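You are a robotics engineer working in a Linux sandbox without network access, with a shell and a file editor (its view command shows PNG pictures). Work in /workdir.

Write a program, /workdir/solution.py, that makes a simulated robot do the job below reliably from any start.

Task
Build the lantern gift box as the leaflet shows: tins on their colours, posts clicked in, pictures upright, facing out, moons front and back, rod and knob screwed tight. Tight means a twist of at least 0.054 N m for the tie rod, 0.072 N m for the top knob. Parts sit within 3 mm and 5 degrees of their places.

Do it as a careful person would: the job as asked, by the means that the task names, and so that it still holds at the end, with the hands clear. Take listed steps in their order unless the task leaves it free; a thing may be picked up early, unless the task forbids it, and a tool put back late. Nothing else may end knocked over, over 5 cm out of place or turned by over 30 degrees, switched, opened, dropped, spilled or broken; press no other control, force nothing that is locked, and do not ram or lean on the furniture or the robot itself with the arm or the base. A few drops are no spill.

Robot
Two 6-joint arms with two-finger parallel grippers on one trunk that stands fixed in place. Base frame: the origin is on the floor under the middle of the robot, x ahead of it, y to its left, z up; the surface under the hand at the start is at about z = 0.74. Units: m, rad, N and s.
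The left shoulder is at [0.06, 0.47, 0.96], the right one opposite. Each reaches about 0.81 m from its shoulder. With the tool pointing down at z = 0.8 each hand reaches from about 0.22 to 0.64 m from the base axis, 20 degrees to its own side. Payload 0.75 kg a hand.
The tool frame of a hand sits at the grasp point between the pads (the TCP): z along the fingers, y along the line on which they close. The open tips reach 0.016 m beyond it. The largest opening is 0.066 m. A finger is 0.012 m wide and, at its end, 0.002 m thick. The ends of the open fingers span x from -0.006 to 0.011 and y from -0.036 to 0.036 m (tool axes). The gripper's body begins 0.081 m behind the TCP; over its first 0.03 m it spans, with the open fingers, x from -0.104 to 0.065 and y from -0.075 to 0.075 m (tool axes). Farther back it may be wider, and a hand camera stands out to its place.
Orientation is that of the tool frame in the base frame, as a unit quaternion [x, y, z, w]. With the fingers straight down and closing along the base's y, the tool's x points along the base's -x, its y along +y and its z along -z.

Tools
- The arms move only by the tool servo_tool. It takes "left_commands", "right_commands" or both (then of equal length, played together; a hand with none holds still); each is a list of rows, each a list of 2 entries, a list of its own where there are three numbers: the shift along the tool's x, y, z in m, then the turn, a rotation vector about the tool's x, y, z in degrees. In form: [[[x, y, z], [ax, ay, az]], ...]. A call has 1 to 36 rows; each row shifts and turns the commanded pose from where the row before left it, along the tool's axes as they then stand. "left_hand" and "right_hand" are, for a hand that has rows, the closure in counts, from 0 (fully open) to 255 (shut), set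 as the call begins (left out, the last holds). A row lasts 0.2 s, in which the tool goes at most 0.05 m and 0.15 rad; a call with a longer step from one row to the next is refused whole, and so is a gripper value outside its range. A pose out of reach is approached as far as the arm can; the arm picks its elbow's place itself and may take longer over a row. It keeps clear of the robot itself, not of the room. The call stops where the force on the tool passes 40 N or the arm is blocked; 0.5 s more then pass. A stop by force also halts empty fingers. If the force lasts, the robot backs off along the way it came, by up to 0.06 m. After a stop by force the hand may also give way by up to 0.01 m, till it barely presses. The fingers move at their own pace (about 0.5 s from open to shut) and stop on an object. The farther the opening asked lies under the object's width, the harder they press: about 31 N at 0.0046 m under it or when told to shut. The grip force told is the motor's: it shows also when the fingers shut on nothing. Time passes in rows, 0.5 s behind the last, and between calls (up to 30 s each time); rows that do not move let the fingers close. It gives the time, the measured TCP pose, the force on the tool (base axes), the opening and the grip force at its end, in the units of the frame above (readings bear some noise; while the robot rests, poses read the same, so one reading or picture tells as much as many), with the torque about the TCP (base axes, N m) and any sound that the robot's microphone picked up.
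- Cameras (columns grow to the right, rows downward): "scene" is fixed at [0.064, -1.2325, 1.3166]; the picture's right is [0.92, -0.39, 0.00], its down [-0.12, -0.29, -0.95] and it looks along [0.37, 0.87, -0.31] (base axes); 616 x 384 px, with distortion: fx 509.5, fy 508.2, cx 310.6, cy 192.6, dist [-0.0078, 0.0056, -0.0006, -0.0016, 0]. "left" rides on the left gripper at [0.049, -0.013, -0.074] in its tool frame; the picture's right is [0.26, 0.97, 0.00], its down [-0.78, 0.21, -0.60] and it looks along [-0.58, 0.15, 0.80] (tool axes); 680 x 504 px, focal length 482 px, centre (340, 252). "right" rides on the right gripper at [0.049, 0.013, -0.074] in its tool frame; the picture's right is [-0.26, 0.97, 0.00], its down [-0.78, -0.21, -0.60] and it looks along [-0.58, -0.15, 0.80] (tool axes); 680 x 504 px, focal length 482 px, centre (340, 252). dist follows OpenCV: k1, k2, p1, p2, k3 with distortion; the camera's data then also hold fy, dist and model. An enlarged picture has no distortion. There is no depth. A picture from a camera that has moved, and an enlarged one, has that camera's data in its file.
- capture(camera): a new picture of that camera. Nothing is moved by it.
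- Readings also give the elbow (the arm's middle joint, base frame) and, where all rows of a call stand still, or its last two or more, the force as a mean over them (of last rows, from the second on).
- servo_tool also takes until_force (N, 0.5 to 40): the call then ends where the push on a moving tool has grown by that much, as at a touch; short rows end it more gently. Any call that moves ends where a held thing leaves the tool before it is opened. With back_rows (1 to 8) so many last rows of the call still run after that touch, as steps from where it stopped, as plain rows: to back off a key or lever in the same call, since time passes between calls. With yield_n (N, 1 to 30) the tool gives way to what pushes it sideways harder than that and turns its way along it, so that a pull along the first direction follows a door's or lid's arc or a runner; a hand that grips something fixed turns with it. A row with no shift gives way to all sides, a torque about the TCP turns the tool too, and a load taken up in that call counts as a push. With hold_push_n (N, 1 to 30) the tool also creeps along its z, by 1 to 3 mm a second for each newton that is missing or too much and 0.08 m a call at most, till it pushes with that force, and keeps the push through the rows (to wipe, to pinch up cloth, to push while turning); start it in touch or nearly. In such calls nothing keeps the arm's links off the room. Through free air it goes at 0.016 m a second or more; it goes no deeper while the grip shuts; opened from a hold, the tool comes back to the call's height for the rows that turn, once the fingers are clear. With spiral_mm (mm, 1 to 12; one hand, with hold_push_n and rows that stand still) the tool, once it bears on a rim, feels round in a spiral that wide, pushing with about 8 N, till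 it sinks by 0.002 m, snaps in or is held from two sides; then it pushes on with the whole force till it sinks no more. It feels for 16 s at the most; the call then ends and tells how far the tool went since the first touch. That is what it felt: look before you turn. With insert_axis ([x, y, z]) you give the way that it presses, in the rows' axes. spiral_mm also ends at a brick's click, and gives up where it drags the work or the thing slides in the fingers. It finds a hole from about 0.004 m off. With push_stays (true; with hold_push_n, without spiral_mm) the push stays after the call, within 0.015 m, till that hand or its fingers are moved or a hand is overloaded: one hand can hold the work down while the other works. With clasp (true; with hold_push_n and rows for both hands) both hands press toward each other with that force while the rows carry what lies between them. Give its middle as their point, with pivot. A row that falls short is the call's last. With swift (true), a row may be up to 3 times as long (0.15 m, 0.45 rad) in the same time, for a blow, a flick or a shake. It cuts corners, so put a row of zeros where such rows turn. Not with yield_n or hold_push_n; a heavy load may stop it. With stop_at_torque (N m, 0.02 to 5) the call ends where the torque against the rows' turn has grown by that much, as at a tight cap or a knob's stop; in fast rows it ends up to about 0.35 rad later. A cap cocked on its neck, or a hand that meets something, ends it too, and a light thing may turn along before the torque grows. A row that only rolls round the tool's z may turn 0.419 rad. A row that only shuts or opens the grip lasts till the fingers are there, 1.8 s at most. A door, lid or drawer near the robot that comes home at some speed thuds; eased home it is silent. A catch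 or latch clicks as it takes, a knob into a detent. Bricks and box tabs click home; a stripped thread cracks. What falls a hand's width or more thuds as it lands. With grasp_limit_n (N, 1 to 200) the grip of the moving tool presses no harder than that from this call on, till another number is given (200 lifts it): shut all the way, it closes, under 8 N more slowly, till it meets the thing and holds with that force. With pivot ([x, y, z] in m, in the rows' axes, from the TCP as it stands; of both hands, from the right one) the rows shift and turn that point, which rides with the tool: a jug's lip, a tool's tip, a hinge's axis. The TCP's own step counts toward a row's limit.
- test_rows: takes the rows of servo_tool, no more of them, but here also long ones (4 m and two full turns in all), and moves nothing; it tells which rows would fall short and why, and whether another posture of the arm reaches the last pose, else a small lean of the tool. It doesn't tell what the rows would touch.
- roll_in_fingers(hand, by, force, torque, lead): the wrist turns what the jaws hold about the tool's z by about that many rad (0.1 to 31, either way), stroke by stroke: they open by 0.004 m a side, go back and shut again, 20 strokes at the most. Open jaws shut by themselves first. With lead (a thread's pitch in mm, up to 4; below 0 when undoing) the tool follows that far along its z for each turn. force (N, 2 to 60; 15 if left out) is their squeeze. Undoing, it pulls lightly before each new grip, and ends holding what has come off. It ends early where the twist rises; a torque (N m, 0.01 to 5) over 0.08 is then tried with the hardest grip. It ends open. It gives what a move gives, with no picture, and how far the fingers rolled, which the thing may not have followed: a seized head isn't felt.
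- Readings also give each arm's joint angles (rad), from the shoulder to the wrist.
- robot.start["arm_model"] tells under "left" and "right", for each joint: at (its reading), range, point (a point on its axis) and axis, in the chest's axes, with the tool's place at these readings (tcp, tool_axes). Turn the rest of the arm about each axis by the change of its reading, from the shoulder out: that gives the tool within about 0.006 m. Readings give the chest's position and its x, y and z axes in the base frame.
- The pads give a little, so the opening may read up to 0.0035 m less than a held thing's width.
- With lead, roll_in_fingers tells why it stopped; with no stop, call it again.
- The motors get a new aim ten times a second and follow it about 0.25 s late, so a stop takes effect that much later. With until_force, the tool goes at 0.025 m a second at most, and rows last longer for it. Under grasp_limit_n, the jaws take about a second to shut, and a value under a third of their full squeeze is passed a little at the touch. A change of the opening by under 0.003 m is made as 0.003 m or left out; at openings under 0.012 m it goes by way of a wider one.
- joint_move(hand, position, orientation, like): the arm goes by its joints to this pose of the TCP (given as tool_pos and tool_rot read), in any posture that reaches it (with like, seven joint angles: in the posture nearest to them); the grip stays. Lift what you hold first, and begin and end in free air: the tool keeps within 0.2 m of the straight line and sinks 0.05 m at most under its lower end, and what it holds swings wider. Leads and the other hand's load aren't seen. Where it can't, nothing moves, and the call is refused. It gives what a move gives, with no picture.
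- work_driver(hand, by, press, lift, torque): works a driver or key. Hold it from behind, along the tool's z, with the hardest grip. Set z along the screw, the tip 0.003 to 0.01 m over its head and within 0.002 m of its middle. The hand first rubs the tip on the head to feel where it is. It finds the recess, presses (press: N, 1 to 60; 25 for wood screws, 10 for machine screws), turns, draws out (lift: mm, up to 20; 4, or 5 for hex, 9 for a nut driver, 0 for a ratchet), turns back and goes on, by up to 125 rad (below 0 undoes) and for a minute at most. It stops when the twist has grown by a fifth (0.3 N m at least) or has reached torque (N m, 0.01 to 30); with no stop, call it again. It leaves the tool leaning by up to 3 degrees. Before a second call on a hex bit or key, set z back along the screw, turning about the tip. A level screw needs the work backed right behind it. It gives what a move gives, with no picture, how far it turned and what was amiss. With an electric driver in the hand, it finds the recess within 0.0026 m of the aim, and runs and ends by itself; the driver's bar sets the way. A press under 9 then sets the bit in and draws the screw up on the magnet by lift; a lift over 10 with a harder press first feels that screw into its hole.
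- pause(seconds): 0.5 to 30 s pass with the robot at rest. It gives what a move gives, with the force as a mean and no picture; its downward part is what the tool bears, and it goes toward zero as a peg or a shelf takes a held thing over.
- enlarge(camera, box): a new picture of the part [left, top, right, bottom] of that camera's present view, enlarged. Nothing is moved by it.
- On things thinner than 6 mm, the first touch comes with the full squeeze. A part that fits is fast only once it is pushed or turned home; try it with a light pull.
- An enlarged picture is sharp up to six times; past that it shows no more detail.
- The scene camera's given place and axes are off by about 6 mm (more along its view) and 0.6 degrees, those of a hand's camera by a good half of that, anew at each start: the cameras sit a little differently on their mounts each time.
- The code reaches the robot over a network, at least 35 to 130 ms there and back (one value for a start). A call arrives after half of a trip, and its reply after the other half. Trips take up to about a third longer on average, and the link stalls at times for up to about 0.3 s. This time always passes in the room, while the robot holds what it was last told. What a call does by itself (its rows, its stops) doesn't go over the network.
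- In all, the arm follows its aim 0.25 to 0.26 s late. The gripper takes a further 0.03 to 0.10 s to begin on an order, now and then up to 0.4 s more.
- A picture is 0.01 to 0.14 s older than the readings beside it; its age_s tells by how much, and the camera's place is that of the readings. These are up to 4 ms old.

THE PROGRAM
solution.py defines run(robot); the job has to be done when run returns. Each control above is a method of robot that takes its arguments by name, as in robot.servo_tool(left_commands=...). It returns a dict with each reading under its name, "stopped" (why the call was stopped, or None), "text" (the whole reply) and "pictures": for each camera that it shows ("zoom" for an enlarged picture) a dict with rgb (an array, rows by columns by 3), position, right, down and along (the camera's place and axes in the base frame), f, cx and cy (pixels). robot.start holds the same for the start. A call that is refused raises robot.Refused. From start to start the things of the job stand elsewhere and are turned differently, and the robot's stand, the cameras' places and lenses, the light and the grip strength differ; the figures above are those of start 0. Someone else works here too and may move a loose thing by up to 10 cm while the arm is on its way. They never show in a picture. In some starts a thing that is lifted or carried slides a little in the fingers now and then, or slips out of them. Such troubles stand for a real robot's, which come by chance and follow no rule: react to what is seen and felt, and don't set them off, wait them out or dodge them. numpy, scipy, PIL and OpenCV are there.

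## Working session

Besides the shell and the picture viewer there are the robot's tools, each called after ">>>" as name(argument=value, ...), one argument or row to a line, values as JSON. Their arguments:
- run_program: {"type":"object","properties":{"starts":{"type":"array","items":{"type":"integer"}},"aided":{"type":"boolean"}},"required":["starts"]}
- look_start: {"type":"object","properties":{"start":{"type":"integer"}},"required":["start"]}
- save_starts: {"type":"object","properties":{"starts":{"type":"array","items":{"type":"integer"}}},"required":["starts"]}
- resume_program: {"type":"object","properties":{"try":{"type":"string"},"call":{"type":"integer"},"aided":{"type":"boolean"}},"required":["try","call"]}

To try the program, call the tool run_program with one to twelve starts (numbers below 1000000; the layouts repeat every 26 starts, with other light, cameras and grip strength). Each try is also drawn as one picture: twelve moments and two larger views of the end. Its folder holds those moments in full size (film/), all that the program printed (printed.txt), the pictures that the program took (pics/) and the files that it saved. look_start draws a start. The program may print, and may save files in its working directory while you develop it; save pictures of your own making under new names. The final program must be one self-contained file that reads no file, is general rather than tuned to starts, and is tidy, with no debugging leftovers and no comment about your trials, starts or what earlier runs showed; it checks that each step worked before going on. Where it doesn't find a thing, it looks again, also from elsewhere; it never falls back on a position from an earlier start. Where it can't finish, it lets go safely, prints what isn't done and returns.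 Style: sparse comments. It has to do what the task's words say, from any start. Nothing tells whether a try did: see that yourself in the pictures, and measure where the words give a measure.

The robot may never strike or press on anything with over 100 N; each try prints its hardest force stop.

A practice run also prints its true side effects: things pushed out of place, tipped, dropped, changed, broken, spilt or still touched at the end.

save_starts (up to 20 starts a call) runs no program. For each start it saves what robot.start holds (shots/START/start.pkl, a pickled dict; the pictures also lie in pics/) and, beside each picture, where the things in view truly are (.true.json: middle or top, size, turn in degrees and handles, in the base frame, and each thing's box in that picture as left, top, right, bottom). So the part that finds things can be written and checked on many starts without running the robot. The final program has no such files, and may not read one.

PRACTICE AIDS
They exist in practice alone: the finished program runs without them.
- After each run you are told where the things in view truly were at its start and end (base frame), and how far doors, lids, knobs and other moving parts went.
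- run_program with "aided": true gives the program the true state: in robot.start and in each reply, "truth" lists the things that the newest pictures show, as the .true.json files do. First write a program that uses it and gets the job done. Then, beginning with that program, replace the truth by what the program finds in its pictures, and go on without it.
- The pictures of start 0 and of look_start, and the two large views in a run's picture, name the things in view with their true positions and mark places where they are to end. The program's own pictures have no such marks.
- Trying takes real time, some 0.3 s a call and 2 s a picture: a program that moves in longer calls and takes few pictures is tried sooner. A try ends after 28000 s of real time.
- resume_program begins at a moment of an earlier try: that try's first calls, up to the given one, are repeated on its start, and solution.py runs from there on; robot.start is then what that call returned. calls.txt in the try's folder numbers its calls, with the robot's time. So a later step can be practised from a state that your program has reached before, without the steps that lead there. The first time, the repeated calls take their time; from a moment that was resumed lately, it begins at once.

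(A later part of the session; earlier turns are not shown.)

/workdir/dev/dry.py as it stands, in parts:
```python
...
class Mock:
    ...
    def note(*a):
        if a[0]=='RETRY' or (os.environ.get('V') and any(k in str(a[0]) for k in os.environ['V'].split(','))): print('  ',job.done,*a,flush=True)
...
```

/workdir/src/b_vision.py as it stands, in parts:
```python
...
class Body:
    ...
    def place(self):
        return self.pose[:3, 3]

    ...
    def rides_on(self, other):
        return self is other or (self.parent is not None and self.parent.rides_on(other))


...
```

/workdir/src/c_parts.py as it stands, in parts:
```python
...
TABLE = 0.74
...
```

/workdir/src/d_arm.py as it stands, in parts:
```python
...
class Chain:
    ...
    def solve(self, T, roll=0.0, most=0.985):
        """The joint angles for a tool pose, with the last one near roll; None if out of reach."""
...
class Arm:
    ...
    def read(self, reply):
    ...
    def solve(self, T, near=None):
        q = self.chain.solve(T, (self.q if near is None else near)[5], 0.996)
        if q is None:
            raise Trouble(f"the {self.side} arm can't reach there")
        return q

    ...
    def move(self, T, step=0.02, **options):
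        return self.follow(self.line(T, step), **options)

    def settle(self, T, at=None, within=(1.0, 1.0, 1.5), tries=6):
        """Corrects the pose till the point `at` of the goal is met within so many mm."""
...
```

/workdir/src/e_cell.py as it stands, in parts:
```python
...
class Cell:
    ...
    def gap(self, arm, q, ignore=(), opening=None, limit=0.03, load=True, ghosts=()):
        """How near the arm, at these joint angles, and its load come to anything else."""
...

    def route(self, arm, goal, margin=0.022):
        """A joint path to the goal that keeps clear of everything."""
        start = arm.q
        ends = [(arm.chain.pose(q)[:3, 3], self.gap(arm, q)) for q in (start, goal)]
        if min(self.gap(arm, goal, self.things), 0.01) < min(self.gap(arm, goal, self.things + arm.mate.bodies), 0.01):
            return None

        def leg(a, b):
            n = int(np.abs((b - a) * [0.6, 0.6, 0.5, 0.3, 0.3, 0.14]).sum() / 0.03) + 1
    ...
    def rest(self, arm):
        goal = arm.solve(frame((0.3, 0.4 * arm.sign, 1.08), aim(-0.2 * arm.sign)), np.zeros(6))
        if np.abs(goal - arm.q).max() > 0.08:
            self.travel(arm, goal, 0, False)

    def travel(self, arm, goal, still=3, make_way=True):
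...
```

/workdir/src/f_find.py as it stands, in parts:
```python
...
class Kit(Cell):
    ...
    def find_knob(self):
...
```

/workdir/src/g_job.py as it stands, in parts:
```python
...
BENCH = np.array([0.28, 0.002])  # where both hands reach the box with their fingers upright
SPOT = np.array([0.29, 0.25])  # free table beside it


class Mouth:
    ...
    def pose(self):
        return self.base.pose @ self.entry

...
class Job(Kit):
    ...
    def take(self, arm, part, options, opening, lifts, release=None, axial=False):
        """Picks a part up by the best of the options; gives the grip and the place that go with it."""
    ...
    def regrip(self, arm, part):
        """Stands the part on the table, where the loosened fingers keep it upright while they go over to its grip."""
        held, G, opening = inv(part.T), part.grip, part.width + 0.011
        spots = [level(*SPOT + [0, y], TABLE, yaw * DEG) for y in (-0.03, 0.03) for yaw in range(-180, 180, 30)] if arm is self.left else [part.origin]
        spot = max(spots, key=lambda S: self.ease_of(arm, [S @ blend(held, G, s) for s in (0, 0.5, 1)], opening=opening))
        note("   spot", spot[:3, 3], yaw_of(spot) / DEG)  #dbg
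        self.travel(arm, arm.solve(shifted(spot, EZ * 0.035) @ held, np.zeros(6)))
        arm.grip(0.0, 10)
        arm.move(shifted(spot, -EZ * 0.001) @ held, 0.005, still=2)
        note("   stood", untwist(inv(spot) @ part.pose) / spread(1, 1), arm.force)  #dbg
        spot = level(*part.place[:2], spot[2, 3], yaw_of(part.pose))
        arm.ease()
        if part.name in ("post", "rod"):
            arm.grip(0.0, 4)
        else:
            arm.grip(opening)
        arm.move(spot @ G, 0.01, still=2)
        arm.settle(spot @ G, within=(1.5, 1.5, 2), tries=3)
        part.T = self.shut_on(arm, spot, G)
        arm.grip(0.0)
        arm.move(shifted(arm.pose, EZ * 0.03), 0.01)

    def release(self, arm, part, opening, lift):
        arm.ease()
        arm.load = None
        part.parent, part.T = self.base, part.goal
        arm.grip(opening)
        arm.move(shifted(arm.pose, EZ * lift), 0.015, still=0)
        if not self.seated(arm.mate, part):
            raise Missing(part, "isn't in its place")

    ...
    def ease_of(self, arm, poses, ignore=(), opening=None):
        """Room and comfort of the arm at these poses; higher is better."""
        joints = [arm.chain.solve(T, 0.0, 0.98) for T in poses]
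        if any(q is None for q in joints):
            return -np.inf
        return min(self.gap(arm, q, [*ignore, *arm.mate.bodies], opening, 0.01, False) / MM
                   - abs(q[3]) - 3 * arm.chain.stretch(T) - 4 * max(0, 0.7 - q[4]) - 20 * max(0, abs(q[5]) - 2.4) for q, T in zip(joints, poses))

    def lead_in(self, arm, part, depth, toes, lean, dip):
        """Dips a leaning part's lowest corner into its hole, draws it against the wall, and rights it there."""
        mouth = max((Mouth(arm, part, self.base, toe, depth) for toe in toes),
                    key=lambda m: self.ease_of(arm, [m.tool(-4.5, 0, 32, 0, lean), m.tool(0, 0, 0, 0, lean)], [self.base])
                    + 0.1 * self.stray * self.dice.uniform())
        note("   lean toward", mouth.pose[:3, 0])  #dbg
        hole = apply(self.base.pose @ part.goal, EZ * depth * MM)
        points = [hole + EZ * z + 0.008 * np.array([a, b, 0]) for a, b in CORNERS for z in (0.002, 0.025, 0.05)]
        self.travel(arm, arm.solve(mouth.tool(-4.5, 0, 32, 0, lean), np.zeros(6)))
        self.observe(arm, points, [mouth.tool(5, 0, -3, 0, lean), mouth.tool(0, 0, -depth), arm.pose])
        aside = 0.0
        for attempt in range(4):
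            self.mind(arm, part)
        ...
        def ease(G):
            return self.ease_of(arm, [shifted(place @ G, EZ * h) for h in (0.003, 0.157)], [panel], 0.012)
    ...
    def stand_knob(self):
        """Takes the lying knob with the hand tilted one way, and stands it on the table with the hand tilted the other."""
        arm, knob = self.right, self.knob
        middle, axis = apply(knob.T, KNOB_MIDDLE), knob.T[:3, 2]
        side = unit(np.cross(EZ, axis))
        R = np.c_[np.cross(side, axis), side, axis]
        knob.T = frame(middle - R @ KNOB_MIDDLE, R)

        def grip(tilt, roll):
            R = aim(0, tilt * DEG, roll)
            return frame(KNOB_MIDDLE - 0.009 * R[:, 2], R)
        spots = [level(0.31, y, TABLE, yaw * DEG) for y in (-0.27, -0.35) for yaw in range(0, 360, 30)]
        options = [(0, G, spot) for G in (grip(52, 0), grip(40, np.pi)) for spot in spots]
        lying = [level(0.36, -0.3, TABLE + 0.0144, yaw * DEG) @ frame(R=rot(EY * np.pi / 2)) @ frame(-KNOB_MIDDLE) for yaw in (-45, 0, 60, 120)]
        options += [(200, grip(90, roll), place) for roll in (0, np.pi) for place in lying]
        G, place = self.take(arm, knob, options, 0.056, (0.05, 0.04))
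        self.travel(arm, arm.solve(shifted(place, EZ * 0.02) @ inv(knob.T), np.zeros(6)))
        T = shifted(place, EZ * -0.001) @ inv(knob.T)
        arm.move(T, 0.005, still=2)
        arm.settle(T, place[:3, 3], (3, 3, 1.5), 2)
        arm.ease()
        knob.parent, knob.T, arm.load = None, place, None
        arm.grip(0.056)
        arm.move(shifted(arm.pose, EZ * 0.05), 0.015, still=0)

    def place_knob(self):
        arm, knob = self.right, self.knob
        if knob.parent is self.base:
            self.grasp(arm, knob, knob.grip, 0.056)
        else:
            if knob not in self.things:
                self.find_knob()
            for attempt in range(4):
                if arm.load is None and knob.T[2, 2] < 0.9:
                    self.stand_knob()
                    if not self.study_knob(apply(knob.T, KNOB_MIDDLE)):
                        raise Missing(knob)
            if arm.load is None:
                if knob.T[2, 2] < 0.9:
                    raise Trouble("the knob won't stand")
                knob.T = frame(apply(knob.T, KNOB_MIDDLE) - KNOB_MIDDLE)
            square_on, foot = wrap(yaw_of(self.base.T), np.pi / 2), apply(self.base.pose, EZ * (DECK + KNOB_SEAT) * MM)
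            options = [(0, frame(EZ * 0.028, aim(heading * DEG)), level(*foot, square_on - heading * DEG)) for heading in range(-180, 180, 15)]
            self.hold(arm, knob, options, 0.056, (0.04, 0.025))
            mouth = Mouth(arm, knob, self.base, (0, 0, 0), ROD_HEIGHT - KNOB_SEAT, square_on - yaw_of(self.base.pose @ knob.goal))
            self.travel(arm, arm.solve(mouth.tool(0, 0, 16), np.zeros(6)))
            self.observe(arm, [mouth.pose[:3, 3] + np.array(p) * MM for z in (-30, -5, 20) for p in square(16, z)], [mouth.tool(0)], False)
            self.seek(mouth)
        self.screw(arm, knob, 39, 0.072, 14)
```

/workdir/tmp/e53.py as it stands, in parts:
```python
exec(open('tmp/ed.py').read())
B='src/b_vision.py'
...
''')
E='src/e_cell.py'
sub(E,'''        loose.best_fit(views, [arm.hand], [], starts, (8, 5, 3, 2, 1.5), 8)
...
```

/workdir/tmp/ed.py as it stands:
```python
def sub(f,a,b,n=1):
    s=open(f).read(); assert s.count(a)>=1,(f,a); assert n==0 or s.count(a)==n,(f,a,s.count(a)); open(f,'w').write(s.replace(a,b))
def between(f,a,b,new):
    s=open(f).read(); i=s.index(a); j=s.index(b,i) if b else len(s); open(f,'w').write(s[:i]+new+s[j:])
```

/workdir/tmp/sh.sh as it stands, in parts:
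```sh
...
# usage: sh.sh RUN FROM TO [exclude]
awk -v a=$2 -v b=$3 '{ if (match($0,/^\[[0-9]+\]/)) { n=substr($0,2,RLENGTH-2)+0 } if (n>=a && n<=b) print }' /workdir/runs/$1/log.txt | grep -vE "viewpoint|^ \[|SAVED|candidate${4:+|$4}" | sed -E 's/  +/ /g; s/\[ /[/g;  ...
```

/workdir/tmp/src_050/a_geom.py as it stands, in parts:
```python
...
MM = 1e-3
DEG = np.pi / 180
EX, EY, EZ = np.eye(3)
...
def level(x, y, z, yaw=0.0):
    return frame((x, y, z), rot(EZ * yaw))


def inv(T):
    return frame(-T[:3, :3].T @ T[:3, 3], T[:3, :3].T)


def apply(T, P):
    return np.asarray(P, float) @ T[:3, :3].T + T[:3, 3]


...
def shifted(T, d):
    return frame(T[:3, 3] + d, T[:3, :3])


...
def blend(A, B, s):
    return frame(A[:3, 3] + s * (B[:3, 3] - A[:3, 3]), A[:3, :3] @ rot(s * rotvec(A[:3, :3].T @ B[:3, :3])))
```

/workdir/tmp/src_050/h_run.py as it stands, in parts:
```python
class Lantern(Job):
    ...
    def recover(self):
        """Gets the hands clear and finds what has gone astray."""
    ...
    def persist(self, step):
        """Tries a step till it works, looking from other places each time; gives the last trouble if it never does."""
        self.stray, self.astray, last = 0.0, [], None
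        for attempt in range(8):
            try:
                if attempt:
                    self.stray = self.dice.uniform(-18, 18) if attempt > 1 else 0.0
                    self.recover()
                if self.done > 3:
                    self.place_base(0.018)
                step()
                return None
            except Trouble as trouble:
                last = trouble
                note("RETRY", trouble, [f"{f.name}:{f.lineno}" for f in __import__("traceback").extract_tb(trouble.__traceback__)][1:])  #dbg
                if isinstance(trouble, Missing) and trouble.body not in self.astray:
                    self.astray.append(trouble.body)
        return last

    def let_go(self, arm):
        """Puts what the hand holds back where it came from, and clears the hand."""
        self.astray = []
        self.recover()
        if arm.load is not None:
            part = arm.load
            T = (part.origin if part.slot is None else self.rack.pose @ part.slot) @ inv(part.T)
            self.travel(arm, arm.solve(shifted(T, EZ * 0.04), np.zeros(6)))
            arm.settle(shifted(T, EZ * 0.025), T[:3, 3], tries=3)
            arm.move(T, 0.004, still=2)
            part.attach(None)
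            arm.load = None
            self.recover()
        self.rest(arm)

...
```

```bash
cd /workdir; python - <<'E'
exec(open('tmp/ed.py').read())
sub('src/g_job.py','''SPOT = np.array([0.29, 0.25])  # free table beside it
''','''SPOTS = ((0.29, 0.22), (0.29, 0.28), (0.25, 0.25), (0.33, 0.25))  # free table beside it
''')
between('src/g_job.py','        spots = [level(*SPOT + [0, y]','        note("   spot"','''        spots = [level(x, y, TABLE, yaw * DEG) for x, y in SPOTS for yaw in range(-180, 180, 30)] if arm is self.left else [part.origin]
        spot = max(spots, key=lambda S: self.ease_of(arm, [shifted(S, EZ * 0.035) @ held] + [S @ blend(held, G, s) for s in (0, 0.5, 1)], opening=opening)
                   + self.room_for(part, S, 0.02) / MM + self.whim())
''')
sub('src/g_job.py','''                    + 0.1 * self.stray * self.dice.uniform())''','''                    + self.whim())''')
sub('src/g_job.py','''    def release(self, arm, part, opening, lift):''','''    def put_down(self, arm, part, place):
        T = shifted(place, EZ * -0.001) @ inv(part.T)
        self.travel(arm, arm.solve(shifted(T, EZ * 0.035), np.zeros(6)))
        arm.settle(shifted(T, EZ * 0.025), T[:3, 3], tries=2)
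        arm.move(T, 0.005, still=2)
        arm.settle(T, place[:3, 3], (3, 3, 1.5), 2)
        arm.ease()
        part.parent, part.T, arm.load = None, place, None
        arm.grip(part.width + 0.025)
        arm.move(shifted(arm.pose, EZ * 0.05), 0.015, still=0)

    def release(self, arm, part, opening, lift):''')
between('src/g_job.py','        G, place = self.take(arm, knob, options, 0.056, (0.05, 0.04))','    def place_knob','''        knob.grip = None
        self.put_down(arm, knob, self.take(arm, knob, options, 0.056, (0.05, 0.04))[1])

''')
sub('src/g_job.py','''                self.find_knob()
            for attempt in range(4):''','''                self.find_knob()
            if arm.load is not None and knob.grip is None:
                self.put_down(arm, knob, knob.origin)
            for attempt in range(4):''')
between('src/h_run.py','''            part = arm.load
''','        self.rest(arm)','''            part = arm.load
            self.put_down(arm, part, part.origin if part.slot is None else self.rack.pose @ part.slot)
            self.recover()
''')
sub('src/h_run.py','''            except Trouble as trouble:
                last = trouble''','''            except Exception as trouble:
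                last = trouble''')
sub('src/h_run.py','note("RETRY", trouble,','note("RETRY", trouble if isinstance(trouble, Trouble) else "CRASH " + repr(trouble),')
sub('src/h_run.py','''            except Trouble as trouble:
                print(f"The''','''            except Exception as trouble:
                print(f"The''')
sub('src/e_cell.py','''    def route(self, arm, goal''','''    def room_for(self, body, pose, limit):
        """How near a body would come to other things at this pose."""
        return min(other.shape.gap(apply(inv(other.pose) @ pose, body.shape.skin), limit)
                   for other in self.things + [self.room] if not other.rides_on(body))

    def whim(self):
        """Breaks near ties another way each time that a step is tried again."""
        return 0.15 * self.stray * self.dice.uniform()

    def route(self, arm, goal''')
E
grep -n "SPOT" src/*.py dev/*.py; python build.py dev/aided.py dev/full.py; (timeout 570 python dev/dry.py 0 1 2 3 4 5 6 7 8 9 10 11 12 > tmp/a0.txt 2>&1 &  timeout 570 python dev/dry.py 13 14 15 16 17 18 19 20 21 22 23 24 25 > tmp/a1.txt 2>&1; wait); cat tmp/a0.txt tmp/a1.txt; cat dev/full.py; cat build.py
```

```text
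src/g_job.py:4:SPOTS = ((0.29, 0.22), (0.29, 0.28), (0.25, 0.25), (0.33, 0.25))  # free table beside it
src/g_job.py:223:        spots = [level(x, y, TABLE, yaw * DEG) for x, y in SPOTS for yaw in range(-180, 180, 30)] if arm is self.left else [part.origin]
0 done 21 780 33
1 done 21 785 48
2 done 21 782 40
3 done 21 783 39
4 done 21 796 59
5 done 21 779 36
6 done 21 801 36
7 done 21 794 49
8 done 21 794 45
9 done 21 798 40
10 done 21 795 25
11 done 21 795 33
12 done 21 782 41
13 done 21 774 38
14 done 21 781 52
15 done 21 781 32
16 done 21 805 43
17 done 21 766 33
18 done 21 800 47
19 done 21 787 31
20 done 21 780 29
21 done 21 800 40
22 done 21 777 34
23 done 21 792 37
24 done 21 802 29
25 done 21 799 39
run=guarded(run)
import sys,glob,re
final='final' in sys.argv
parts=[open(f).read().rstrip('\n')+'\n' for f in sorted(glob.glob('src/*.py'))]
s='\n\n'.join(parts)
if final:
    s=''.join(l for l in s.splitlines(True) if not l.rstrip().endswith('#dbg'))
else:
    s+='\n\n'+open('dev/dbg.py').read()
    for f in sys.argv[1:]: s+='\n\n'+open(f).read()
open('solution.py','w').write(s)
compile(s,'solution.py','exec')
```

>>> run_program(
  starts=[79,80,81,82,83,84,85,86,87,88,89,90],
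)

```text
start 79: the program ran to its end; ended at 1601 s after 848 calls; force stops 0; side effects: none; picture: runs/051_start79/film.png
truly, at the start (base frame, m): lantern base middle [0.52, -0.028, 0.76], turned -99.0 degrees; tea tin middle [0.462, 0.219, 0.799], turned -88.0 degrees; tea tin middle [0.457, 0.355, 0.799], turned -88.0 degrees; tea tin middle [0.465, 0.151, 0.799], turned -88.0 degrees; tea tin middle [0.46, 0.287, 0.799], turned -88.0 degrees; moon panel middle [0.613, 0.327, 0.815], turned -88.0 degrees; blossom panel middle [0.619, 0.192, 0.815], turned -88.0 degrees; moon panel middle [0.676, 0.33, 0.815], turned -88.0 degrees; blossom panel middle [0.681, 0.194, 0.815], turned -88.0 degrees; large roof middle [0.624, -0.258, 0.775], turned -91.0 degrees; small roof middle [0.454, -0.204, 0.766], turned -7.0 degrees; corner post middle [0.534, 0.308, 0.825], turned -88.0 degrees; corner post middle [0.536, 0.256, 0.825], turned -88.0 degrees; corner post middle [0.538, 0.204, 0.825], turned -88.0 degrees; corner post middle [0.54, 0.152, 0.825], turned -88.0 degrees; tie rod middle [0.532, 0.36, 0.852], turned -88.0 degrees
truly, at the end (base frame, m): lantern base middle [0.279, 0.001, 0.76], turned -90.0 degrees; blossom panel middle [0.279, -0.065, 0.836], turned 0.0 degrees; moon panel middle [0.213, 0.001, 0.836], turned -90.0 degrees; blossom panel middle [0.28, 0.068, 0.836], turned 180.0 degrees; large roof middle [0.278, 0.001, 0.92], turned 0.0 degrees; small roof middle [0.278, 0.002, 0.958], turned 90.0 degrees; corner post middle [0.213, -0.065, 0.83], turned 90.0 degrees; corner post middle [0.345, -0.065, 0.83], turned 90.0 degrees; corner post middle [0.213, 0.067, 0.83], turned -90.0 degrees; corner post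 middle [0.345, 0.067, 0.83], turned -90.0 degrees; top knob middle [0.279, 0.001, 0.994], turned -29.0 degrees; lantern parts stand middle [0.566, 0.259, 0.753], turned -87.0 degrees; roof board middle [0.558, -0.257, 0.747], turned -91.0 degrees

start 80: the program ran to its end; ended at 1631 s after 878 calls; force stops 0; side effects: none; picture: runs/051_start80/film.png
truly, at the start (base frame, m): lantern base middle [0.49, -0.017, 0.76], turned 10.0 degrees; tea tin middle [0.465, 0.228, 0.799], turned -85.0 degrees; tea tin middle [0.452, 0.364, 0.799], turned -85.0 degrees; tea tin middle [0.471, 0.161, 0.799], turned -85.0 degrees; tea tin middle [0.458, 0.296, 0.799], turned -85.0 degrees; moon panel middle [0.609, 0.344, 0.815], turned -85.0 degrees; blossom panel middle [0.622, 0.209, 0.815], turned -85.0 degrees; moon panel middle [0.672, 0.35, 0.815], turned -85.0 degrees; blossom panel middle [0.685, 0.215, 0.815], turned -85.0 degrees; large roof middle [0.64, -0.245, 0.775], turned -90.0 degrees; small roof middle [0.448, -0.253, 0.766], turned 6.0 degrees; corner post middle [0.531, 0.321, 0.825], turned -85.0 degrees; corner post middle [0.536, 0.269, 0.825], turned -85.0 degrees; corner post middle [0.541, 0.217, 0.825], turned -85.0 degrees; corner post middle [0.546, 0.166, 0.825], turned -85.0 degrees; tie rod middle [0.526, 0.373, 0.852], turned -85.0 degrees
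truly, at the end (base frame, m): lantern base middle [0.274, 0.004, 0.76], turned -5.0 degrees; moon panel middle [0.269, -0.061, 0.836], turned -5.0 degrees; moon panel middle [0.28, 0.071, 0.836], turned 175.0 degrees; large roof middle [0.274, 0.005, 0.92], turned -5.0 degrees; small roof middle [0.275, 0.005, 0.958], turned 85.0 degrees; corner post middle [0.203, -0.056, 0.83], turned 86.0 degrees; corner post middle [0.334, -0.067, 0.83], turned 85.0 degrees; corner post middle [0.346, 0.064, 0.83], turned -94.0 degrees; top knob middle [0.274, 0.004, 0.994], turned 30.0 degrees; lantern parts stand middle [0.564, 0.273, 0.753], turned -84.0 degrees

start 81: the program ran to its end; ended at 1839 s after 1024 calls; force stops 0; side effects: none; picture: runs/051_start81/film.png
truly, at the start (base frame, m): lantern base middle [0.481, -0.016, 0.76], turned 88.0 degrees; tea tin middle [0.452, 0.211, 0.799], turned -90.0 degrees; tea tin middle [0.453, 0.347, 0.799], turned -90.0 degrees; tea tin middle [0.452, 0.143, 0.799], turned -90.0 degrees; tea tin middle [0.452, 0.279, 0.799], turned -90.0 degrees; moon panel middle [0.608, 0.312, 0.815], turned -90.0 degrees; blossom panel middle [0.607, 0.176, 0.815], turned -90.0 degrees; moon panel middle [0.67, 0.312, 0.815], turned -90.0 degrees; blossom panel middle [0.67, 0.176, 0.815], turned -90.0 degrees; large roof middle [0.63, -0.24, 0.775], turned -89.0 degrees; small roof middle [0.459, -0.202, 0.766], turned -89.0 degrees; corner post middle [0.527, 0.297, 0.825], turned -90.0 degrees; corner post middle [0.527, 0.245, 0.825], turned -90.0 degrees; corner post middle [0.527, 0.193, 0.825], turned -90.0 degrees; corner post middle [0.527, 0.141, 0.825], turned -90.0 degrees; tie rod middle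 [0.528, 0.349, 0.852], turned -90.0 degrees
truly, at the end (base frame, m): lantern base middle [0.286, 0.006, 0.76], turned 89.0 degrees; blossom panel middle [0.285, -0.06, 0.836], turned -1.0 degrees; blossom panel middle [0.286, 0.072, 0.836], turned 179.0 degrees; large roof middle [0.286, 0.006, 0.92], turned -1.0 degrees; small roof middle [0.285, 0.006, 0.958], turned -1.0 degrees; corner post middle [0.218, -0.059, 0.83], turned 89.0 degrees; corner post middle [0.35, -0.061, 0.83], turned -90.0 degrees; corner post middle [0.221, 0.073, 0.83], turned -91.0 degrees; corner post middle [0.353, 0.07, 0.83], turned -91.0 degrees; top knob middle [0.286, 0.006, 0.994], turned 69.0 degrees; lantern parts stand middle [0.554, 0.247, 0.753], turned -88.0 degrees

start 82: the program ran to its end; ended at 1670 s after 883 calls; force stops 0; side effects: none; picture: runs/051_start82/film.png
truly, at the start (base frame, m): lantern base middle [0.49, -0.005, 0.76], turned -169.0 degrees; tea tin middle [0.445, 0.22, 0.799], turned -87.0 degrees; tea tin middle [0.437, 0.356, 0.799], turned -87.0 degrees; tea tin middle [0.449, 0.152, 0.799], turned -87.0 degrees; tea tin middle [0.441, 0.288, 0.799], turned -87.0 degrees; moon panel middle [0.594, 0.331, 0.815], turned -87.0 degrees; blossom panel middle [0.602, 0.195, 0.815], turned -87.0 degrees; moon panel middle [0.657, 0.334, 0.815], turned -87.0 degrees; blossom panel middle [0.665, 0.198, 0.815], turned -87.0 degrees; large roof middle [0.632, -0.246, 0.775], turned -91.0 degrees; small roof middle [0.444, -0.188, 0.766], turned -79.0 degrees; corner post middle [0.515, 0.31, 0.825], turned -87.0 degrees; corner post middle [0.518, 0.258, 0.825], turned -87.0 degrees; corner post middle [0.521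, 0.206, 0.825], turned -87.0 degrees; corner post middle [0.524, 0.154, 0.825], turned -87.0 degrees; tie rod middle [0.512, 0.362, 0.852], turned -87.0 degrees
truly, at the end (base frame, m): lantern base middle [0.286, -0.002, 0.76], turned 177.0 degrees; moon panel middle [0.284, -0.067, 0.836], turned -3.0 degrees; moon panel middle [0.29, 0.064, 0.836], turned 178.0 degrees; large roof middle [0.287, -0.001, 0.92], turned -2.0 degrees; small roof middle [0.287, -0.001, 0.958], turned -3.0 degrees; corner post middle [0.217, -0.065, 0.83], turned 88.0 degrees; corner post middle [0.349, -0.071, 0.83], turned 88.0 degrees; corner post middle [0.223, 0.067, 0.83], turned -92.0 degrees; top knob middle [0.286, -0.001, 0.994], turned 87.0 degrees; lantern parts stand middle [0.543, 0.253, 0.753], turned -80.0 degrees

start 83: the program ran to its end; ended at 1857 s after 972 calls; force stops 0; side effects: none; picture: runs/051_start83/film.png
truly, at the start (base frame, m): lantern base middle [0.53, 0.003, 0.76], turned -87.0 degrees; tea tin middle [0.443, 0.215, 0.799], turned -89.0 degrees; tea tin middle [0.441, 0.351, 0.799], turned -89.0 degrees; tea tin middle [0.444, 0.147, 0.799], turned -89.0 degrees; tea tin middle [0.442, 0.283, 0.799], turned -89.0 degrees; moon panel middle [0.597, 0.319, 0.815], turned -89.0 degrees; blossom panel middle [0.599, 0.183, 0.815], turned -89.0 degrees; moon panel middle [0.659, 0.32, 0.815], turned -89.0 degrees; blossom panel middle [0.661, 0.184, 0.815], turned -89.0 degrees; large roof middle [0.629, -0.247, 0.775], turned -89.0 degrees; small roof middle [0.446, -0.189, 0.766], turned 146.0 degrees; corner post middle [0.517, 0.302, 0.825], turned -89.0 degrees; corner post middle [0.518, 0.25, 0.825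], turned -89.0 degrees; corner post middle [0.518, 0.198, 0.825], turned -89.0 degrees; corner post middle [0.519, 0.146, 0.825], turned -89.0 degrees; tie rod middle [0.516, 0.354, 0.852], turned -89.0 degrees
truly, at the end (base frame, m): lantern base middle [0.28, 0.001, 0.76], turned -92.0 degrees; moon panel middle [0.214, 0.003, 0.836], turned -91.0 degrees; blossom panel middle [0.282, 0.067, 0.836], turned 179.0 degrees; large roof middle [0.281, 0.002, 0.92], turned -1.0 degrees; small roof middle [0.281, 0.002, 0.958], turned 179.0 degrees; corner post middle [0.212, -0.063, 0.83], turned 89.0 degrees; corner post middle [0.216, 0.069, 0.83], turned -91.0 degrees; corner post middle [0.348, 0.065, 0.83], turned -92.0 degrees; top knob middle [0.28, 0.001, 0.994], turned 92.0 degrees; lantern parts stand middle [0.54, 0.245, 0.753], turned -81.0 degrees

start 84: the program ran to its end; ended at 1560 s after 829 calls; force stops 0; side effects: none; picture: runs/051_start84/film.png
truly, at the start (base frame, m): lantern base middle [0.529, -0.109, 0.76], turned -172.0 degrees; tea tin middle [0.462, 0.115, 0.799], turned -87.0 degrees; tea tin middle [0.456, 0.251, 0.799], turned -87.0 degrees; tea tin middle [0.465, 0.048, 0.799], turned -87.0 degrees; tea tin middle [0.459, 0.183, 0.799], turned -87.0 degrees; moon panel middle [0.612, 0.224, 0.815], turned -87.0 degrees; blossom panel middle [0.618, 0.089, 0.815], turned -87.0 degrees; moon panel middle [0.675, 0.227, 0.815], turned -87.0 degrees; blossom panel middle [0.681, 0.091, 0.815], turned -87.0 degrees; large roof middle [0.64, -0.345, 0.775], turned -90.0 degrees; small roof middle [0.438, -0.314, 0.766], turned 117.0 degrees; corner post middle [0.533, 0.205, 0.825], turned -87.0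 degrees; corner post middle [0.535, 0.153, 0.825], turned -87.0 degrees; corner post middle [0.538, 0.101, 0.825], turned -87.0 degrees; corner post middle [0.54, 0.049, 0.825], turned -87.0 degrees; tie rod middle [0.531, 0.257, 0.852], turned -87.0 degrees
truly, at the end (base frame, m): lantern base middle [0.28, 0.002, 0.76], turned -179.0 degrees; moon panel middle [0.281, -0.064, 0.836], turned 1.0 degrees; moon panel middle [0.279, 0.068, 0.836], turned -179.0 degrees; blossom panel middle [0.213, 0.001, 0.836], turned -89.0 degrees; large roof middle [0.28, 0.002, 0.92], turned 2.0 degrees; small roof middle [0.279, 0.001, 0.959], turned -178.0 degrees; corner post middle [0.215, -0.065, 0.83], turned 91.0 degrees; corner post middle [0.347, -0.063, 0.83], turned -89.0 degrees; corner post middle [0.213, 0.067, 0.83], turned -179.0 degrees; corner post middle [0.345, 0.069, 0.83], turned -179.0 degrees; tie rod middle [0.28, 0.002, 0.879], turned -60.0 degrees; top knob middle [0.476, -0.486, 0.754], turned -164.0 degrees; orange t-shirt middle [0.471, 0.618, 0.776], its own corners (two of the hem, then the upper outer ends) [[0.475, 0.539, 0.745], [0.467, 0.611, 0.745], [0.569, 0.667, 0.745], [0.394, 0.563, 0.745]], the middle of its top edge [0.493, 0.702, 0.749], 20% lying open; garment tub middle [0.48, 0.615, 0.782], turned 0.0 degrees; roof board middle [0.575, -0.345, 0.747], turned -90.0 degrees
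Stopped because the knob isn't where it was. Not done: the top knob, putting the rack back.

start 85: the program ran to its end; ended at 1850 s after 1021 calls; force stops 0; side effects: none; picture: runs/051_start85/film.png
truly, at the start (base frame, m): lantern base middle [0.556, -0.121, 0.76], turned -3.0 degrees; tea tin middle [0.451, 0.116, 0.799], turned -87.0 degrees; tea tin middle [0.444, 0.252, 0.799], turned -87.0 degrees; tea tin middle [0.454, 0.048, 0.799], turned -87.0 degrees; tea tin middle [0.447, 0.184, 0.799], turned -87.0 degrees; moon panel middle [0.601, 0.225, 0.815], turned -87.0 degrees; blossom panel middle [0.607, 0.089, 0.815], turned -87.0 degrees; moon panel middle [0.663, 0.228, 0.815], turned -87.0 degrees; blossom panel middle [0.67, 0.092, 0.815], turned -87.0 degrees; large roof middle [0.624, -0.365, 0.775], turned -84.0 degrees; small roof middle [0.451, -0.34, 0.766], turned -84.0 degrees; corner post middle [0.521, 0.205, 0.825], turned -87.0 degrees; corner post middle [0.524, 0.153, 0.825], turned -87.0 degrees; corner post middle [0.526, 0.101, 0.825], turned -87.0 degrees; corner post middle [0.529, 0.049, 0.825], turned -87.0 degrees; tie rod middle [0.519, 0.257, 0.852], turned -87.0 degrees
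truly, at the end (base frame, m): lantern base middle [0.286, -0.009, 0.76], turned -4.0 degrees; moon panel middle [0.29, 0.057, 0.836], turned 176.0 degrees; blossom panel middle [0.221, -0.004, 0.836], turned -94.0 degrees; large roof middle [0.286, -0.009, 0.92], turned -4.0 degrees; small roof middle [0.286, -0.009, 0.958], turned -4.0 degrees; corner post middle [0.216, -0.07, 0.83], turned 86.0 degrees; corner post middle [0.225, 0.061, 0.83], turned -94.0 degrees; corner post middle [0.357, 0.052, 0.83], turned 176.0 degrees; top knob middle [0.286, -0.009, 0.994], turned 163.0 degrees; roof board middle [0.559, -0.372, 0.747], turned -84.0 degrees

start 86: the program ran to its end; ended at 1650 s after 863 calls; force stops 0; side effects: none; picture: runs/051_start86/film.png
truly, at the start (base frame, m): lantern base middle [0.543, -0.003, 0.76], turned -96.0 degrees; tea tin middle [0.449, 0.223, 0.799], turned -92.0 degrees; tea tin middle [0.454, 0.359, 0.799], turned -92.0 degrees; tea tin middle [0.446, 0.155, 0.799], turned -92.0 degrees; tea tin middle [0.451, 0.291, 0.799], turned -92.0 degrees; moon panel middle [0.607, 0.319, 0.815], turned -92.0 degrees; blossom panel middle [0.602, 0.183, 0.815], turned -92.0 degrees; moon panel middle [0.67, 0.316, 0.815], turned -92.0 degrees; blossom panel middle [0.665, 0.181, 0.815], turned -92.0 degrees; large roof middle [0.62, -0.26, 0.775], turned -100.0 degrees; small roof middle [0.46, -0.19, 0.766], turned -100.0 degrees; corner post middle [0.527, 0.306, 0.825], turned -92.0 degrees; corner post middle [0.525, 0.254, 0.825], turned -92.0 degrees; corner post middle [0.523, 0.202, 0.825], turned -92.0 degrees; corner post middle [0.521, 0.15, 0.825], turned -92.0 degrees; tie rod middle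 [0.529, 0.358, 0.852], turned -92.0 degrees
truly, at the end (base frame, m): lantern base middle [0.279, 0.005, 0.76], turned -89.0 degrees; blossom panel middle [0.277, 0.071, 0.836], turned -179.0 degrees; large roof middle [0.279, 0.005, 0.92], turned 1.0 degrees; small roof middle [0.279, 0.004, 0.958], turned 1.0 degrees; corner post middle [0.212, 0.069, 0.83], turned -88.0 degrees; corner post middle [0.344, 0.072, 0.83], turned -89.0 degrees; top knob middle [0.279, 0.004, 0.994], turned 110.0 degrees; roof board middle [0.556, -0.249, 0.747], turned -100.0 degrees; lantern parts stand middle [0.555, 0.254, 0.753], turned -92.0 degrees

start 87: the program ran to its end; ended at 1653 s after 871 calls; force stops 0; side effects: none; picture: runs/051_start87/film.png
truly, at the start (base frame, m): lantern base middle [0.516, -0.007, 0.76], turned -91.0 degrees; tea tin middle [0.441, 0.211, 0.799], turned -92.0 degrees; tea tin middle [0.445, 0.347, 0.799], turned -92.0 degrees; tea tin middle [0.44, 0.143, 0.799], turned -92.0 degrees; tea tin middle [0.443, 0.279, 0.799], turned -92.0 degrees; moon panel middle [0.599, 0.309, 0.815], turned -92.0 degrees; blossom panel middle [0.595, 0.173, 0.815], turned -92.0 degrees; moon panel middle [0.662, 0.307, 0.815], turned -92.0 degrees; blossom panel middle [0.658, 0.171, 0.815], turned -92.0 degrees; large roof middle [0.637, -0.246, 0.775], turned -91.0 degrees; small roof middle [0.422, -0.196, 0.766], turned -167.0 degrees; corner post middle [0.519, 0.295, 0.825], turned -92.0 degrees; corner post middle [0.517, 0.243, 0.825], turned -92.0 degrees; corner post middle [0.516, 0.191, 0.825], turned -92.0 degrees; corner post middle [0.514, 0.139, 0.825], turned -92.0 degrees; tie rod middle [0.52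, 0.347, 0.852], turned -92.0 degrees
truly, at the end (base frame, m): lantern base middle [0.285, -0.001, 0.76], turned -91.0 degrees; blossom panel middle [0.284, -0.066, 0.836], turned 0.0 degrees; moon panel middle [0.219, 0.0, 0.836], turned -91.0 degrees; blossom panel middle [0.286, 0.066, 0.836], turned 179.0 degrees; large roof middle [0.285, -0.001, 0.92], turned 0.0 degrees; small roof middle [0.285, -0.001, 0.958], turned -90.0 degrees; corner post middle [0.218, -0.066, 0.83], turned 90.0 degrees; corner post middle [0.35, -0.067, 0.83], turned 89.0 degrees; corner post middle [0.219, 0.066, 0.83], turned -90.0 degrees; corner post middle [0.351, 0.065, 0.83], turned -90.0 degrees; top knob middle [0.285, -0.001, 0.994], turned -13.0 degrees; lantern parts stand middle [0.546, 0.243, 0.753], turned -91.0 degrees

start 88: the program ran to its end; ended at 1648 s after 891 calls; force stops 0; side effects: none; picture: runs/051_start88/film.png
truly, at the start (base frame, m): lantern base middle [0.533, 0.0, 0.76], turned 88.0 degrees; tea tin middle [0.455, 0.226, 0.799], turned -90.0 degrees; tea tin middle [0.455, 0.362, 0.799], turned -90.0 degrees; tea tin middle [0.455, 0.158, 0.799], turned -90.0 degrees; tea tin middle [0.455, 0.294, 0.799], turned -90.0 degrees; moon panel middle [0.61, 0.328, 0.815], turned -90.0 degrees; blossom panel middle [0.61, 0.192, 0.815], turned -90.0 degrees; moon panel middle [0.673, 0.328, 0.815], turned -90.0 degrees; blossom panel middle [0.673, 0.192, 0.815], turned -90.0 degrees; large roof middle [0.64, -0.245, 0.775], turned -90.0 degrees; small roof middle [0.428, -0.168, 0.766], turned 96.0 degrees; corner post middle [0.53, 0.312, 0.825], turned -90.0 degrees; corner post middle [0.53, 0.26, 0.825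], turned -90.0 degrees; corner post middle [0.53, 0.208, 0.825], turned -90.0 degrees; corner post middle [0.53, 0.156, 0.825], turned -90.0 degrees; tie rod middle [0.53, 0.364, 0.852], turned -90.0 degrees
truly, at the end (base frame, m): lantern base middle [0.279, 0.0, 0.76], turned 88.0 degrees; blossom panel middle [0.276, -0.066, 0.836], turned -2.0 degrees; blossom panel middle [0.282, 0.066, 0.836], turned 178.0 degrees; large roof middle [0.279, 0.0, 0.92], turned -2.0 degrees; small roof middle [0.279, -0.001, 0.958], turned 178.0 degrees; corner post middle [0.211, -0.064, 0.83], turned 88.0 degrees; corner post middle [0.343, -0.068, 0.83], turned 89.0 degrees; corner post middle [0.347, 0.064, 0.83], turned -92.0 degrees; top knob middle [0.279, 0.0, 0.994], turned -20.0 degrees; lantern parts stand middle [0.557, 0.26, 0.753], turned -89.0 degrees

start 89: the program ran to its end; ended at 1706 s after 914 calls; force stops 0; side effects: none; picture: runs/051_start89/film.png
truly, at the start (base frame, m): lantern base middle [0.616, -0.118, 0.76], turned 177.0 degrees; tea tin middle [0.455, 0.126, 0.799], turned -90.0 degrees; tea tin middle [0.455, 0.262, 0.799], turned -90.0 degrees; tea tin middle [0.455, 0.058, 0.799], turned -90.0 degrees; tea tin middle [0.455, 0.194, 0.799], turned -90.0 degrees; moon panel middle [0.61, 0.228, 0.815], turned -90.0 degrees; blossom panel middle [0.61, 0.092, 0.815], turned -90.0 degrees; moon panel middle [0.673, 0.228, 0.815], turned -90.0 degrees; blossom panel middle [0.673, 0.092, 0.815], turned -90.0 degrees; large roof middle [0.625, -0.343, 0.775], turned -89.0 degrees; small roof middle [0.44, -0.27, 0.766], turned 84.0 degrees; corner post middle [0.53, 0.212, 0.825], turned -90.0 degrees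; corner post middle [0.53, 0.16, 0.825], turned -90.0 degrees; corner post middle [0.53, 0.108, 0.825], turned -90.0 degrees; corner post middle [0.53, 0.056, 0.825], turned -90.0 degrees; tie rod middle [0.53, 0.264, 0.852], turned -90.0 degrees
truly, at the end (base frame, m): lantern base middle [0.281, 0.008, 0.76], turned -179.0 degrees; moon panel middle [0.282, -0.058, 0.836], turned 0.0 degrees; moon panel middle [0.281, 0.074, 0.836], turned -179.0 degrees; large roof middle [0.282, 0.007, 0.92], turned 1.0 degrees; small roof middle [0.282, 0.007, 0.958], turned -179.0 degrees; corner post middle [0.216, -0.059, 0.83], turned 91.0 degrees; corner post middle [0.348, -0.058, 0.83], turned -89.0 degrees; corner post middle [0.346, 0.074, 0.83], turned 180.0 degrees; top knob middle [0.281, 0.008, 0.994], turned 28.0 degrees; orange t-shirt middle [0.471, 0.618, 0.776], its own corners (two of the hem, then the upper outer ends) [[0.475, 0.539, 0.745], [0.467, 0.611, 0.745], [0.569, 0.667, 0.745], [0.394, 0.563, 0.745]], the middle of its top edge [0.493, 0.702, 0.749], 20% lying open; roof board middle [0.56, -0.344, 0.747], turned -89.0 degrees; garment tub middle [0.48, 0.615, 0.782], turned 0.0 degrees

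start 90: the program ran to its end; ended at 1686 s after 880 calls; force stops 0; side effects: none; picture: runs/051_start90/film.png
truly, at the start (base frame, m): lantern base middle [0.492, -0.101, 0.76], turned -102.0 degrees; tea tin middle [0.468, 0.124, 0.799], turned -88.0 degrees; tea tin middle [0.462, 0.259, 0.799], turned -88.0 degrees; tea tin middle [0.471, 0.056, 0.799], turned -88.0 degrees; tea tin middle [0.465, 0.191, 0.799], turned -88.0 degrees; moon panel middle [0.619, 0.232, 0.815], turned -88.0 degrees; blossom panel middle [0.625, 0.096, 0.815], turned -88.0 degrees; moon panel middle [0.681, 0.235, 0.815], turned -88.0 degrees; blossom panel middle [0.687, 0.099, 0.815], turned -88.0 degrees; large roof middle [0.593, -0.395, 0.775], turned 89.0 degrees; small roof middle [0.425, -0.298, 0.766], turned 99.0 degrees; corner post middle [0.539, 0.213, 0.825], turned -88.0 degrees; corner post middle [0.542, 0.161, 0.825], turned -88.0 degrees; corner post middle [0.544, 0.109, 0.825], turned -88.0 degrees; corner post middle [0.546, 0.057, 0.825], turned -88.0 degrees; tie rod middle [0.537, 0.265, 0.852], turned -88.0 degrees
truly, at the end (base frame, m): lantern base middle [0.275, 0.002, 0.76], turned -90.0 degrees; blossom panel middle [0.275, -0.064, 0.836], turned 0.0 degrees; moon panel middle [0.208, 0.002, 0.836], turned -90.0 degrees; blossom panel middle [0.275, 0.068, 0.836], turned -180.0 degrees; large roof middle [0.274, 0.001, 0.92], turned 180.0 degrees; small roof middle [0.274, 0.001, 0.958], turned 180.0 degrees; corner post middle [0.209, -0.064, 0.83], turned 91.0 degrees; corner post middle [0.341, -0.064, 0.83], turned -89.0 degrees; corner post middle [0.209, 0.068, 0.83], turned 180.0 degrees; corner post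 middle [0.341, 0.068, 0.83], turned 179.0 degrees; top knob middle [0.275, 0.002, 0.994], turned -75.0 degrees; orange t-shirt middle [0.471, 0.618, 0.776], its own corners (two of the hem, then the upper outer ends) [[0.475, 0.539, 0.745], [0.467, 0.611, 0.745], [0.569, 0.667, 0.745], [0.394, 0.563, 0.745]], the middle of its top edge [0.493, 0.702, 0.749], 20% lying open; roof board middle [0.558, -0.364, 0.747], turned -91.0 degrees; garment tub middle [0.48, 0.615, 0.782], turned 0.0 degrees
```

```bash
cd /workdir; cp solution.py tmp/sol_051.py; cp -r src tmp/src_051; grep RETRY runs/051_start*/log.txt | sed 's#runs/051_start##; s#/log.txt##' | cut -c1-170; sed -n '/STEP 19/,$p' runs/051_start84/log.txt | cut -c1-200 | grep -v "^ \[" | head -60
```

```text
80:[634] RETRY the large roof sticks on the rod ['place_roof:2192']
81:[368] RETRY the left arm can't reach there ['place_post:1996', 'release:1902', 'move:966', 'line:962', 'solve:872']
81:[420] RETRY the rod has slid in the fingers ['place_rod:2090', 'seek:2023', 'mind:1861']
82:[283] RETRY the rod has slid in the fingers ['place_rod:2088', 'mind:1861']
84:[628] RETRY the large roof isn't where it was ['place_roof:2172', 'hold:1848', 'take:1837', 'grasp:1818', 'confirm:1545']
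84:[725] RETRY the knob isn't where it was ['place_knob:2235', 'stand_knob:2222', 'take:1837', 'grasp:1818', 'confirm:1545']
84:[739] RETRY the knob isn't where it was ['place_knob:2235', 'stand_knob:2222', 'take:1837', 'grasp:1818', 'confirm:1545']
84:[753] RETRY the knob isn't where it was ['place_knob:2235', 'stand_knob:2222', 'take:1837', 'grasp:1818', 'confirm:1545']
84:[767] RETRY the knob isn't where it was ['place_knob:2235', 'stand_knob:2222', 'take:1837', 'grasp:1818', 'confirm:1545']
84:[781] RETRY the knob isn't where it was ['place_knob:2235', 'stand_knob:2222', 'take:1837', 'grasp:1818', 'confirm:1545']
84:[795] RETRY the knob isn't where it was ['place_knob:2235', 'stand_knob:2222', 'take:1837', 'grasp:1818', 'confirm:1545']
84:[809] RETRY the knob isn't where it was ['place_knob:2235', 'stand_knob:2222', 'take:1837', 'grasp:1818', 'confirm:1545']
84:[823] RETRY the knob isn't where it was ['place_knob:2235', 'stand_knob:2222', 'take:1837', 'grasp:1818', 'confirm:1545']
85:[499] RETRY the panel has slid in the fingers ['place_panel:2160', 'slot_panel:2124', 'mind:1861']
88:[532] RETRY the panel isn't in its place ['place_panel:2160', 'slot_panel:2135', 'release:1904']
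89:[526] RETRY the panel isn't where it was ['place_panel:2149', 'take:1837', 'grasp:1818', 'confirm:1545']
[714] STEP 19 the top knob
[714]    viewpoint 0.95 False [[ 0.72  0.1  -0.69]
[716]    viewpoint 0.95 False [[ 0.67 -0.27 -0.69]
[718]    candidate knob 0.44 [ 0.48 -0.5   0.76] 120
[718]    viewpoint 0.95 False [[ 0.48 -0.54 -0.69]
[720]    viewpoint 0.95 False [[ 0.68  0.27 -0.69]
[722]    candidate knob 0.92 [ 0.47 -0.48  0.74] 0
[722]    knob 144 0.7912087912087912 [ 0.47 -0.49  0.76] [0.97 0.26 0.01] [144, 141, 93, 86, 63, 49, 48, 43, 42, 39, 33, 32, 31]
[722]    choose knob (19, 7.0, 18) pick z [-0.59 -0.16 -0.79] at [-7.09  0.   25.54]
[725]    confirm knob (59, 0.45384615384615384) [ 5.82 -1.42  0.14 -0.07 -0.01  0.  ]
[725] RETRY the knob isn't where it was ['place_knob:2235', 'stand_knob:2222', 'take:1837', 'grasp:1818', 'confirm:1545']
[728]    viewpoint 0.95 False [[ 0.72  0.1  -0.69]
[730]    viewpoint 0.95 False [[ 0.67 -0.27 -0.69]
[732]    candidate knob 0.53 [ 0.48 -0.5   0.76] 120
[732]    viewpoint 0.95 False [[ 0.47 -0.55 -0.69]
[734]    viewpoint 0.95 False [[ 0.68  0.26 -0.69]
[736]    candidate knob 0.9 [ 0.47 -0.49  0.74] 0
[736]    knob 133 0.764367816091954 [ 0.47 -0.49  0.76] [0.96 0.26 0.02] [133, 133, 81, 78, 77, 57, 52, 46, 44, 42, 41, 36, 35]
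[736]    choose knob (19, 7.0, 18) pick z [-0.58 -0.16 -0.8 ] at [-7.09  0.   25.54]
[739]    confirm knob (52, 0.3851851851851852) [ 6.07 -1.23  0.38 -0.08  0.02  0.  ]
[739] RETRY the knob isn't where it was ['place_knob:2235', 'stand_knob:2222', 'take:1837', 'grasp:1818', 'confirm:1545']
[742]    viewpoint 0.95 False [[ 0.69  0.22 -0.69]
[744]    viewpoint 0.95 False [[ 0.71 -0.16 -0.69]
[746]    candidate knob 0.49 [ 0.47 -0.48  0.74] 0
[746]    viewpoint 0.95 False [[ 0.56 -0.46 -0.69]
[748]    viewpoint 0.95 False [[ 0.63  0.37 -0.69]
[750]    candidate knob 0.97 [ 0.47 -0.49  0.74] 0
[750]    knob 148 0.8131868131868132 [ 0.47 -0.49  0.76] [ 0.96  0.27 -0.01] [148, 145, 100, 81, 68, 64, 57, 56, 54, 47, 46, 43, 35]
[750]    choose knob (19, 7.0, 18) pick z [-0.6  -0.17 -0.78] at [-7.09  0.   25.54]
[753]    confirm knob (64, 0.48120300751879697) [ 5.48 -1.08  0.53 -0.03 -0.01  0.  ]
[753] RETRY the knob isn't where it was ['place_knob:2235', 'stand_knob:2222', 'take:1837', 'grasp:1818', 'confirm:1545']
[756]    viewpoint 0.95 False [[ 0.72  0.09 -0.69]
[758]    viewpoint 0.95 False [[ 0.67 -0.28 -0.69]
[760]    candidate knob 0.53 [ 0.48 -0.5   0.76] 120
[760]    viewpoint 0.95 False [[ 0.47 -0.56 -0.69]
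[762]    viewpoint 0.95 False [[ 0.68  0.25 -0.69]
[764]    candidate knob 0.94 [ 0.47 -0.49  0.74] 0
[764]    knob 135 0.7417582417582418 [ 0.47 -0.49  0.76] [0.96 0.27 0.03] [135, 131, 93, 90, 68, 54, 53, 48, 48, 48, 44, 42, 37]
[764]    choose knob (19, 7.0, 18) pick z [-0.57 -0.16 -0.81] at [-7.09  0.   25.54]
[767]    confirm knob (58, 0.4461538461538462) [ 6.52 -0.78  0.46  0.    0.01  0.  ]
[767] RETRY the knob isn't where it was ['place_knob:2235', 'stand_knob:2222', 'take:1837', 'grasp:1818', 'confirm:1545']
[770]    viewpoint 0.95 False [[ 0.67  0.27 -0.69]
[772]    viewpoint 0.95 False [[ 0.72 -0.1  -0.69]
[774]    candidate knob 0.49 [ 0.47 -0.48  0.74] 0
[774]    viewpoint 0.95 False [[ 0.59 -0.42 -0.69]
[776]    viewpoint 0.95 False [[ 0.6   0.41 -0.69]
[778]    candidate knob 0.98 [ 0.47 -0.49  0.74] 0
[778]    knob 164 0.9010989010989011 [ 0.47 -0.49  0.76] [ 0.96  0.27 -0.  ] [164, 161, 108, 105, 71, 55, 55, 51, 50, 50, 47, 46, 44]
[778]    choose knob (19, 7.0, 18) pick z [-0.6  -0.16 -0.79] at [-7.09  0.   25.54]
[781]    confirm knob (48, 0.3609022556390977) [ 5.37 -1.29  0.2  -0.06  0.02 -0.  ]
[781] RETRY the knob isn't where it was ['place_knob:2235', 'stand_knob:2222', 'take:1837', 'grasp:1818', 'confirm:1545']
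[784]    viewpoint 0.95 False [[ 0.73 -0.03 -0.69]
[786]    viewpoint 0.95 False [[ 0.62 -0.39 -0.69]
[788]    candidate knob 0.51 [ 0.48 -0.5   0.76] 120
[788]    viewpoint 0.95 False [[ 0.38 -0.62 -0.69]
[790]    viewpoint 0.95 False [[ 0.71  0.14 -0.69]
[792]    candidate knob 0.97 [ 0.47 -0.48  0.74] 0
[792]    knob 114 0.6063829787234043 [ 0.47 -0.49  0.76] [0.96 0.27 0.02] [114, 106, 79, 71, 68, 43, 42, 41, 40, 39, 34, 31, 22]
[792]    choose knob (19, 7.0, 18) pick z [-0.58 -0.16 -0.8 ] at [-7.09  0.   25.54]
[795]    confirm knob (61, 0.46923076923076923) [ 6.28 -0.79  0.73  0.    0.05  0.  ]
```

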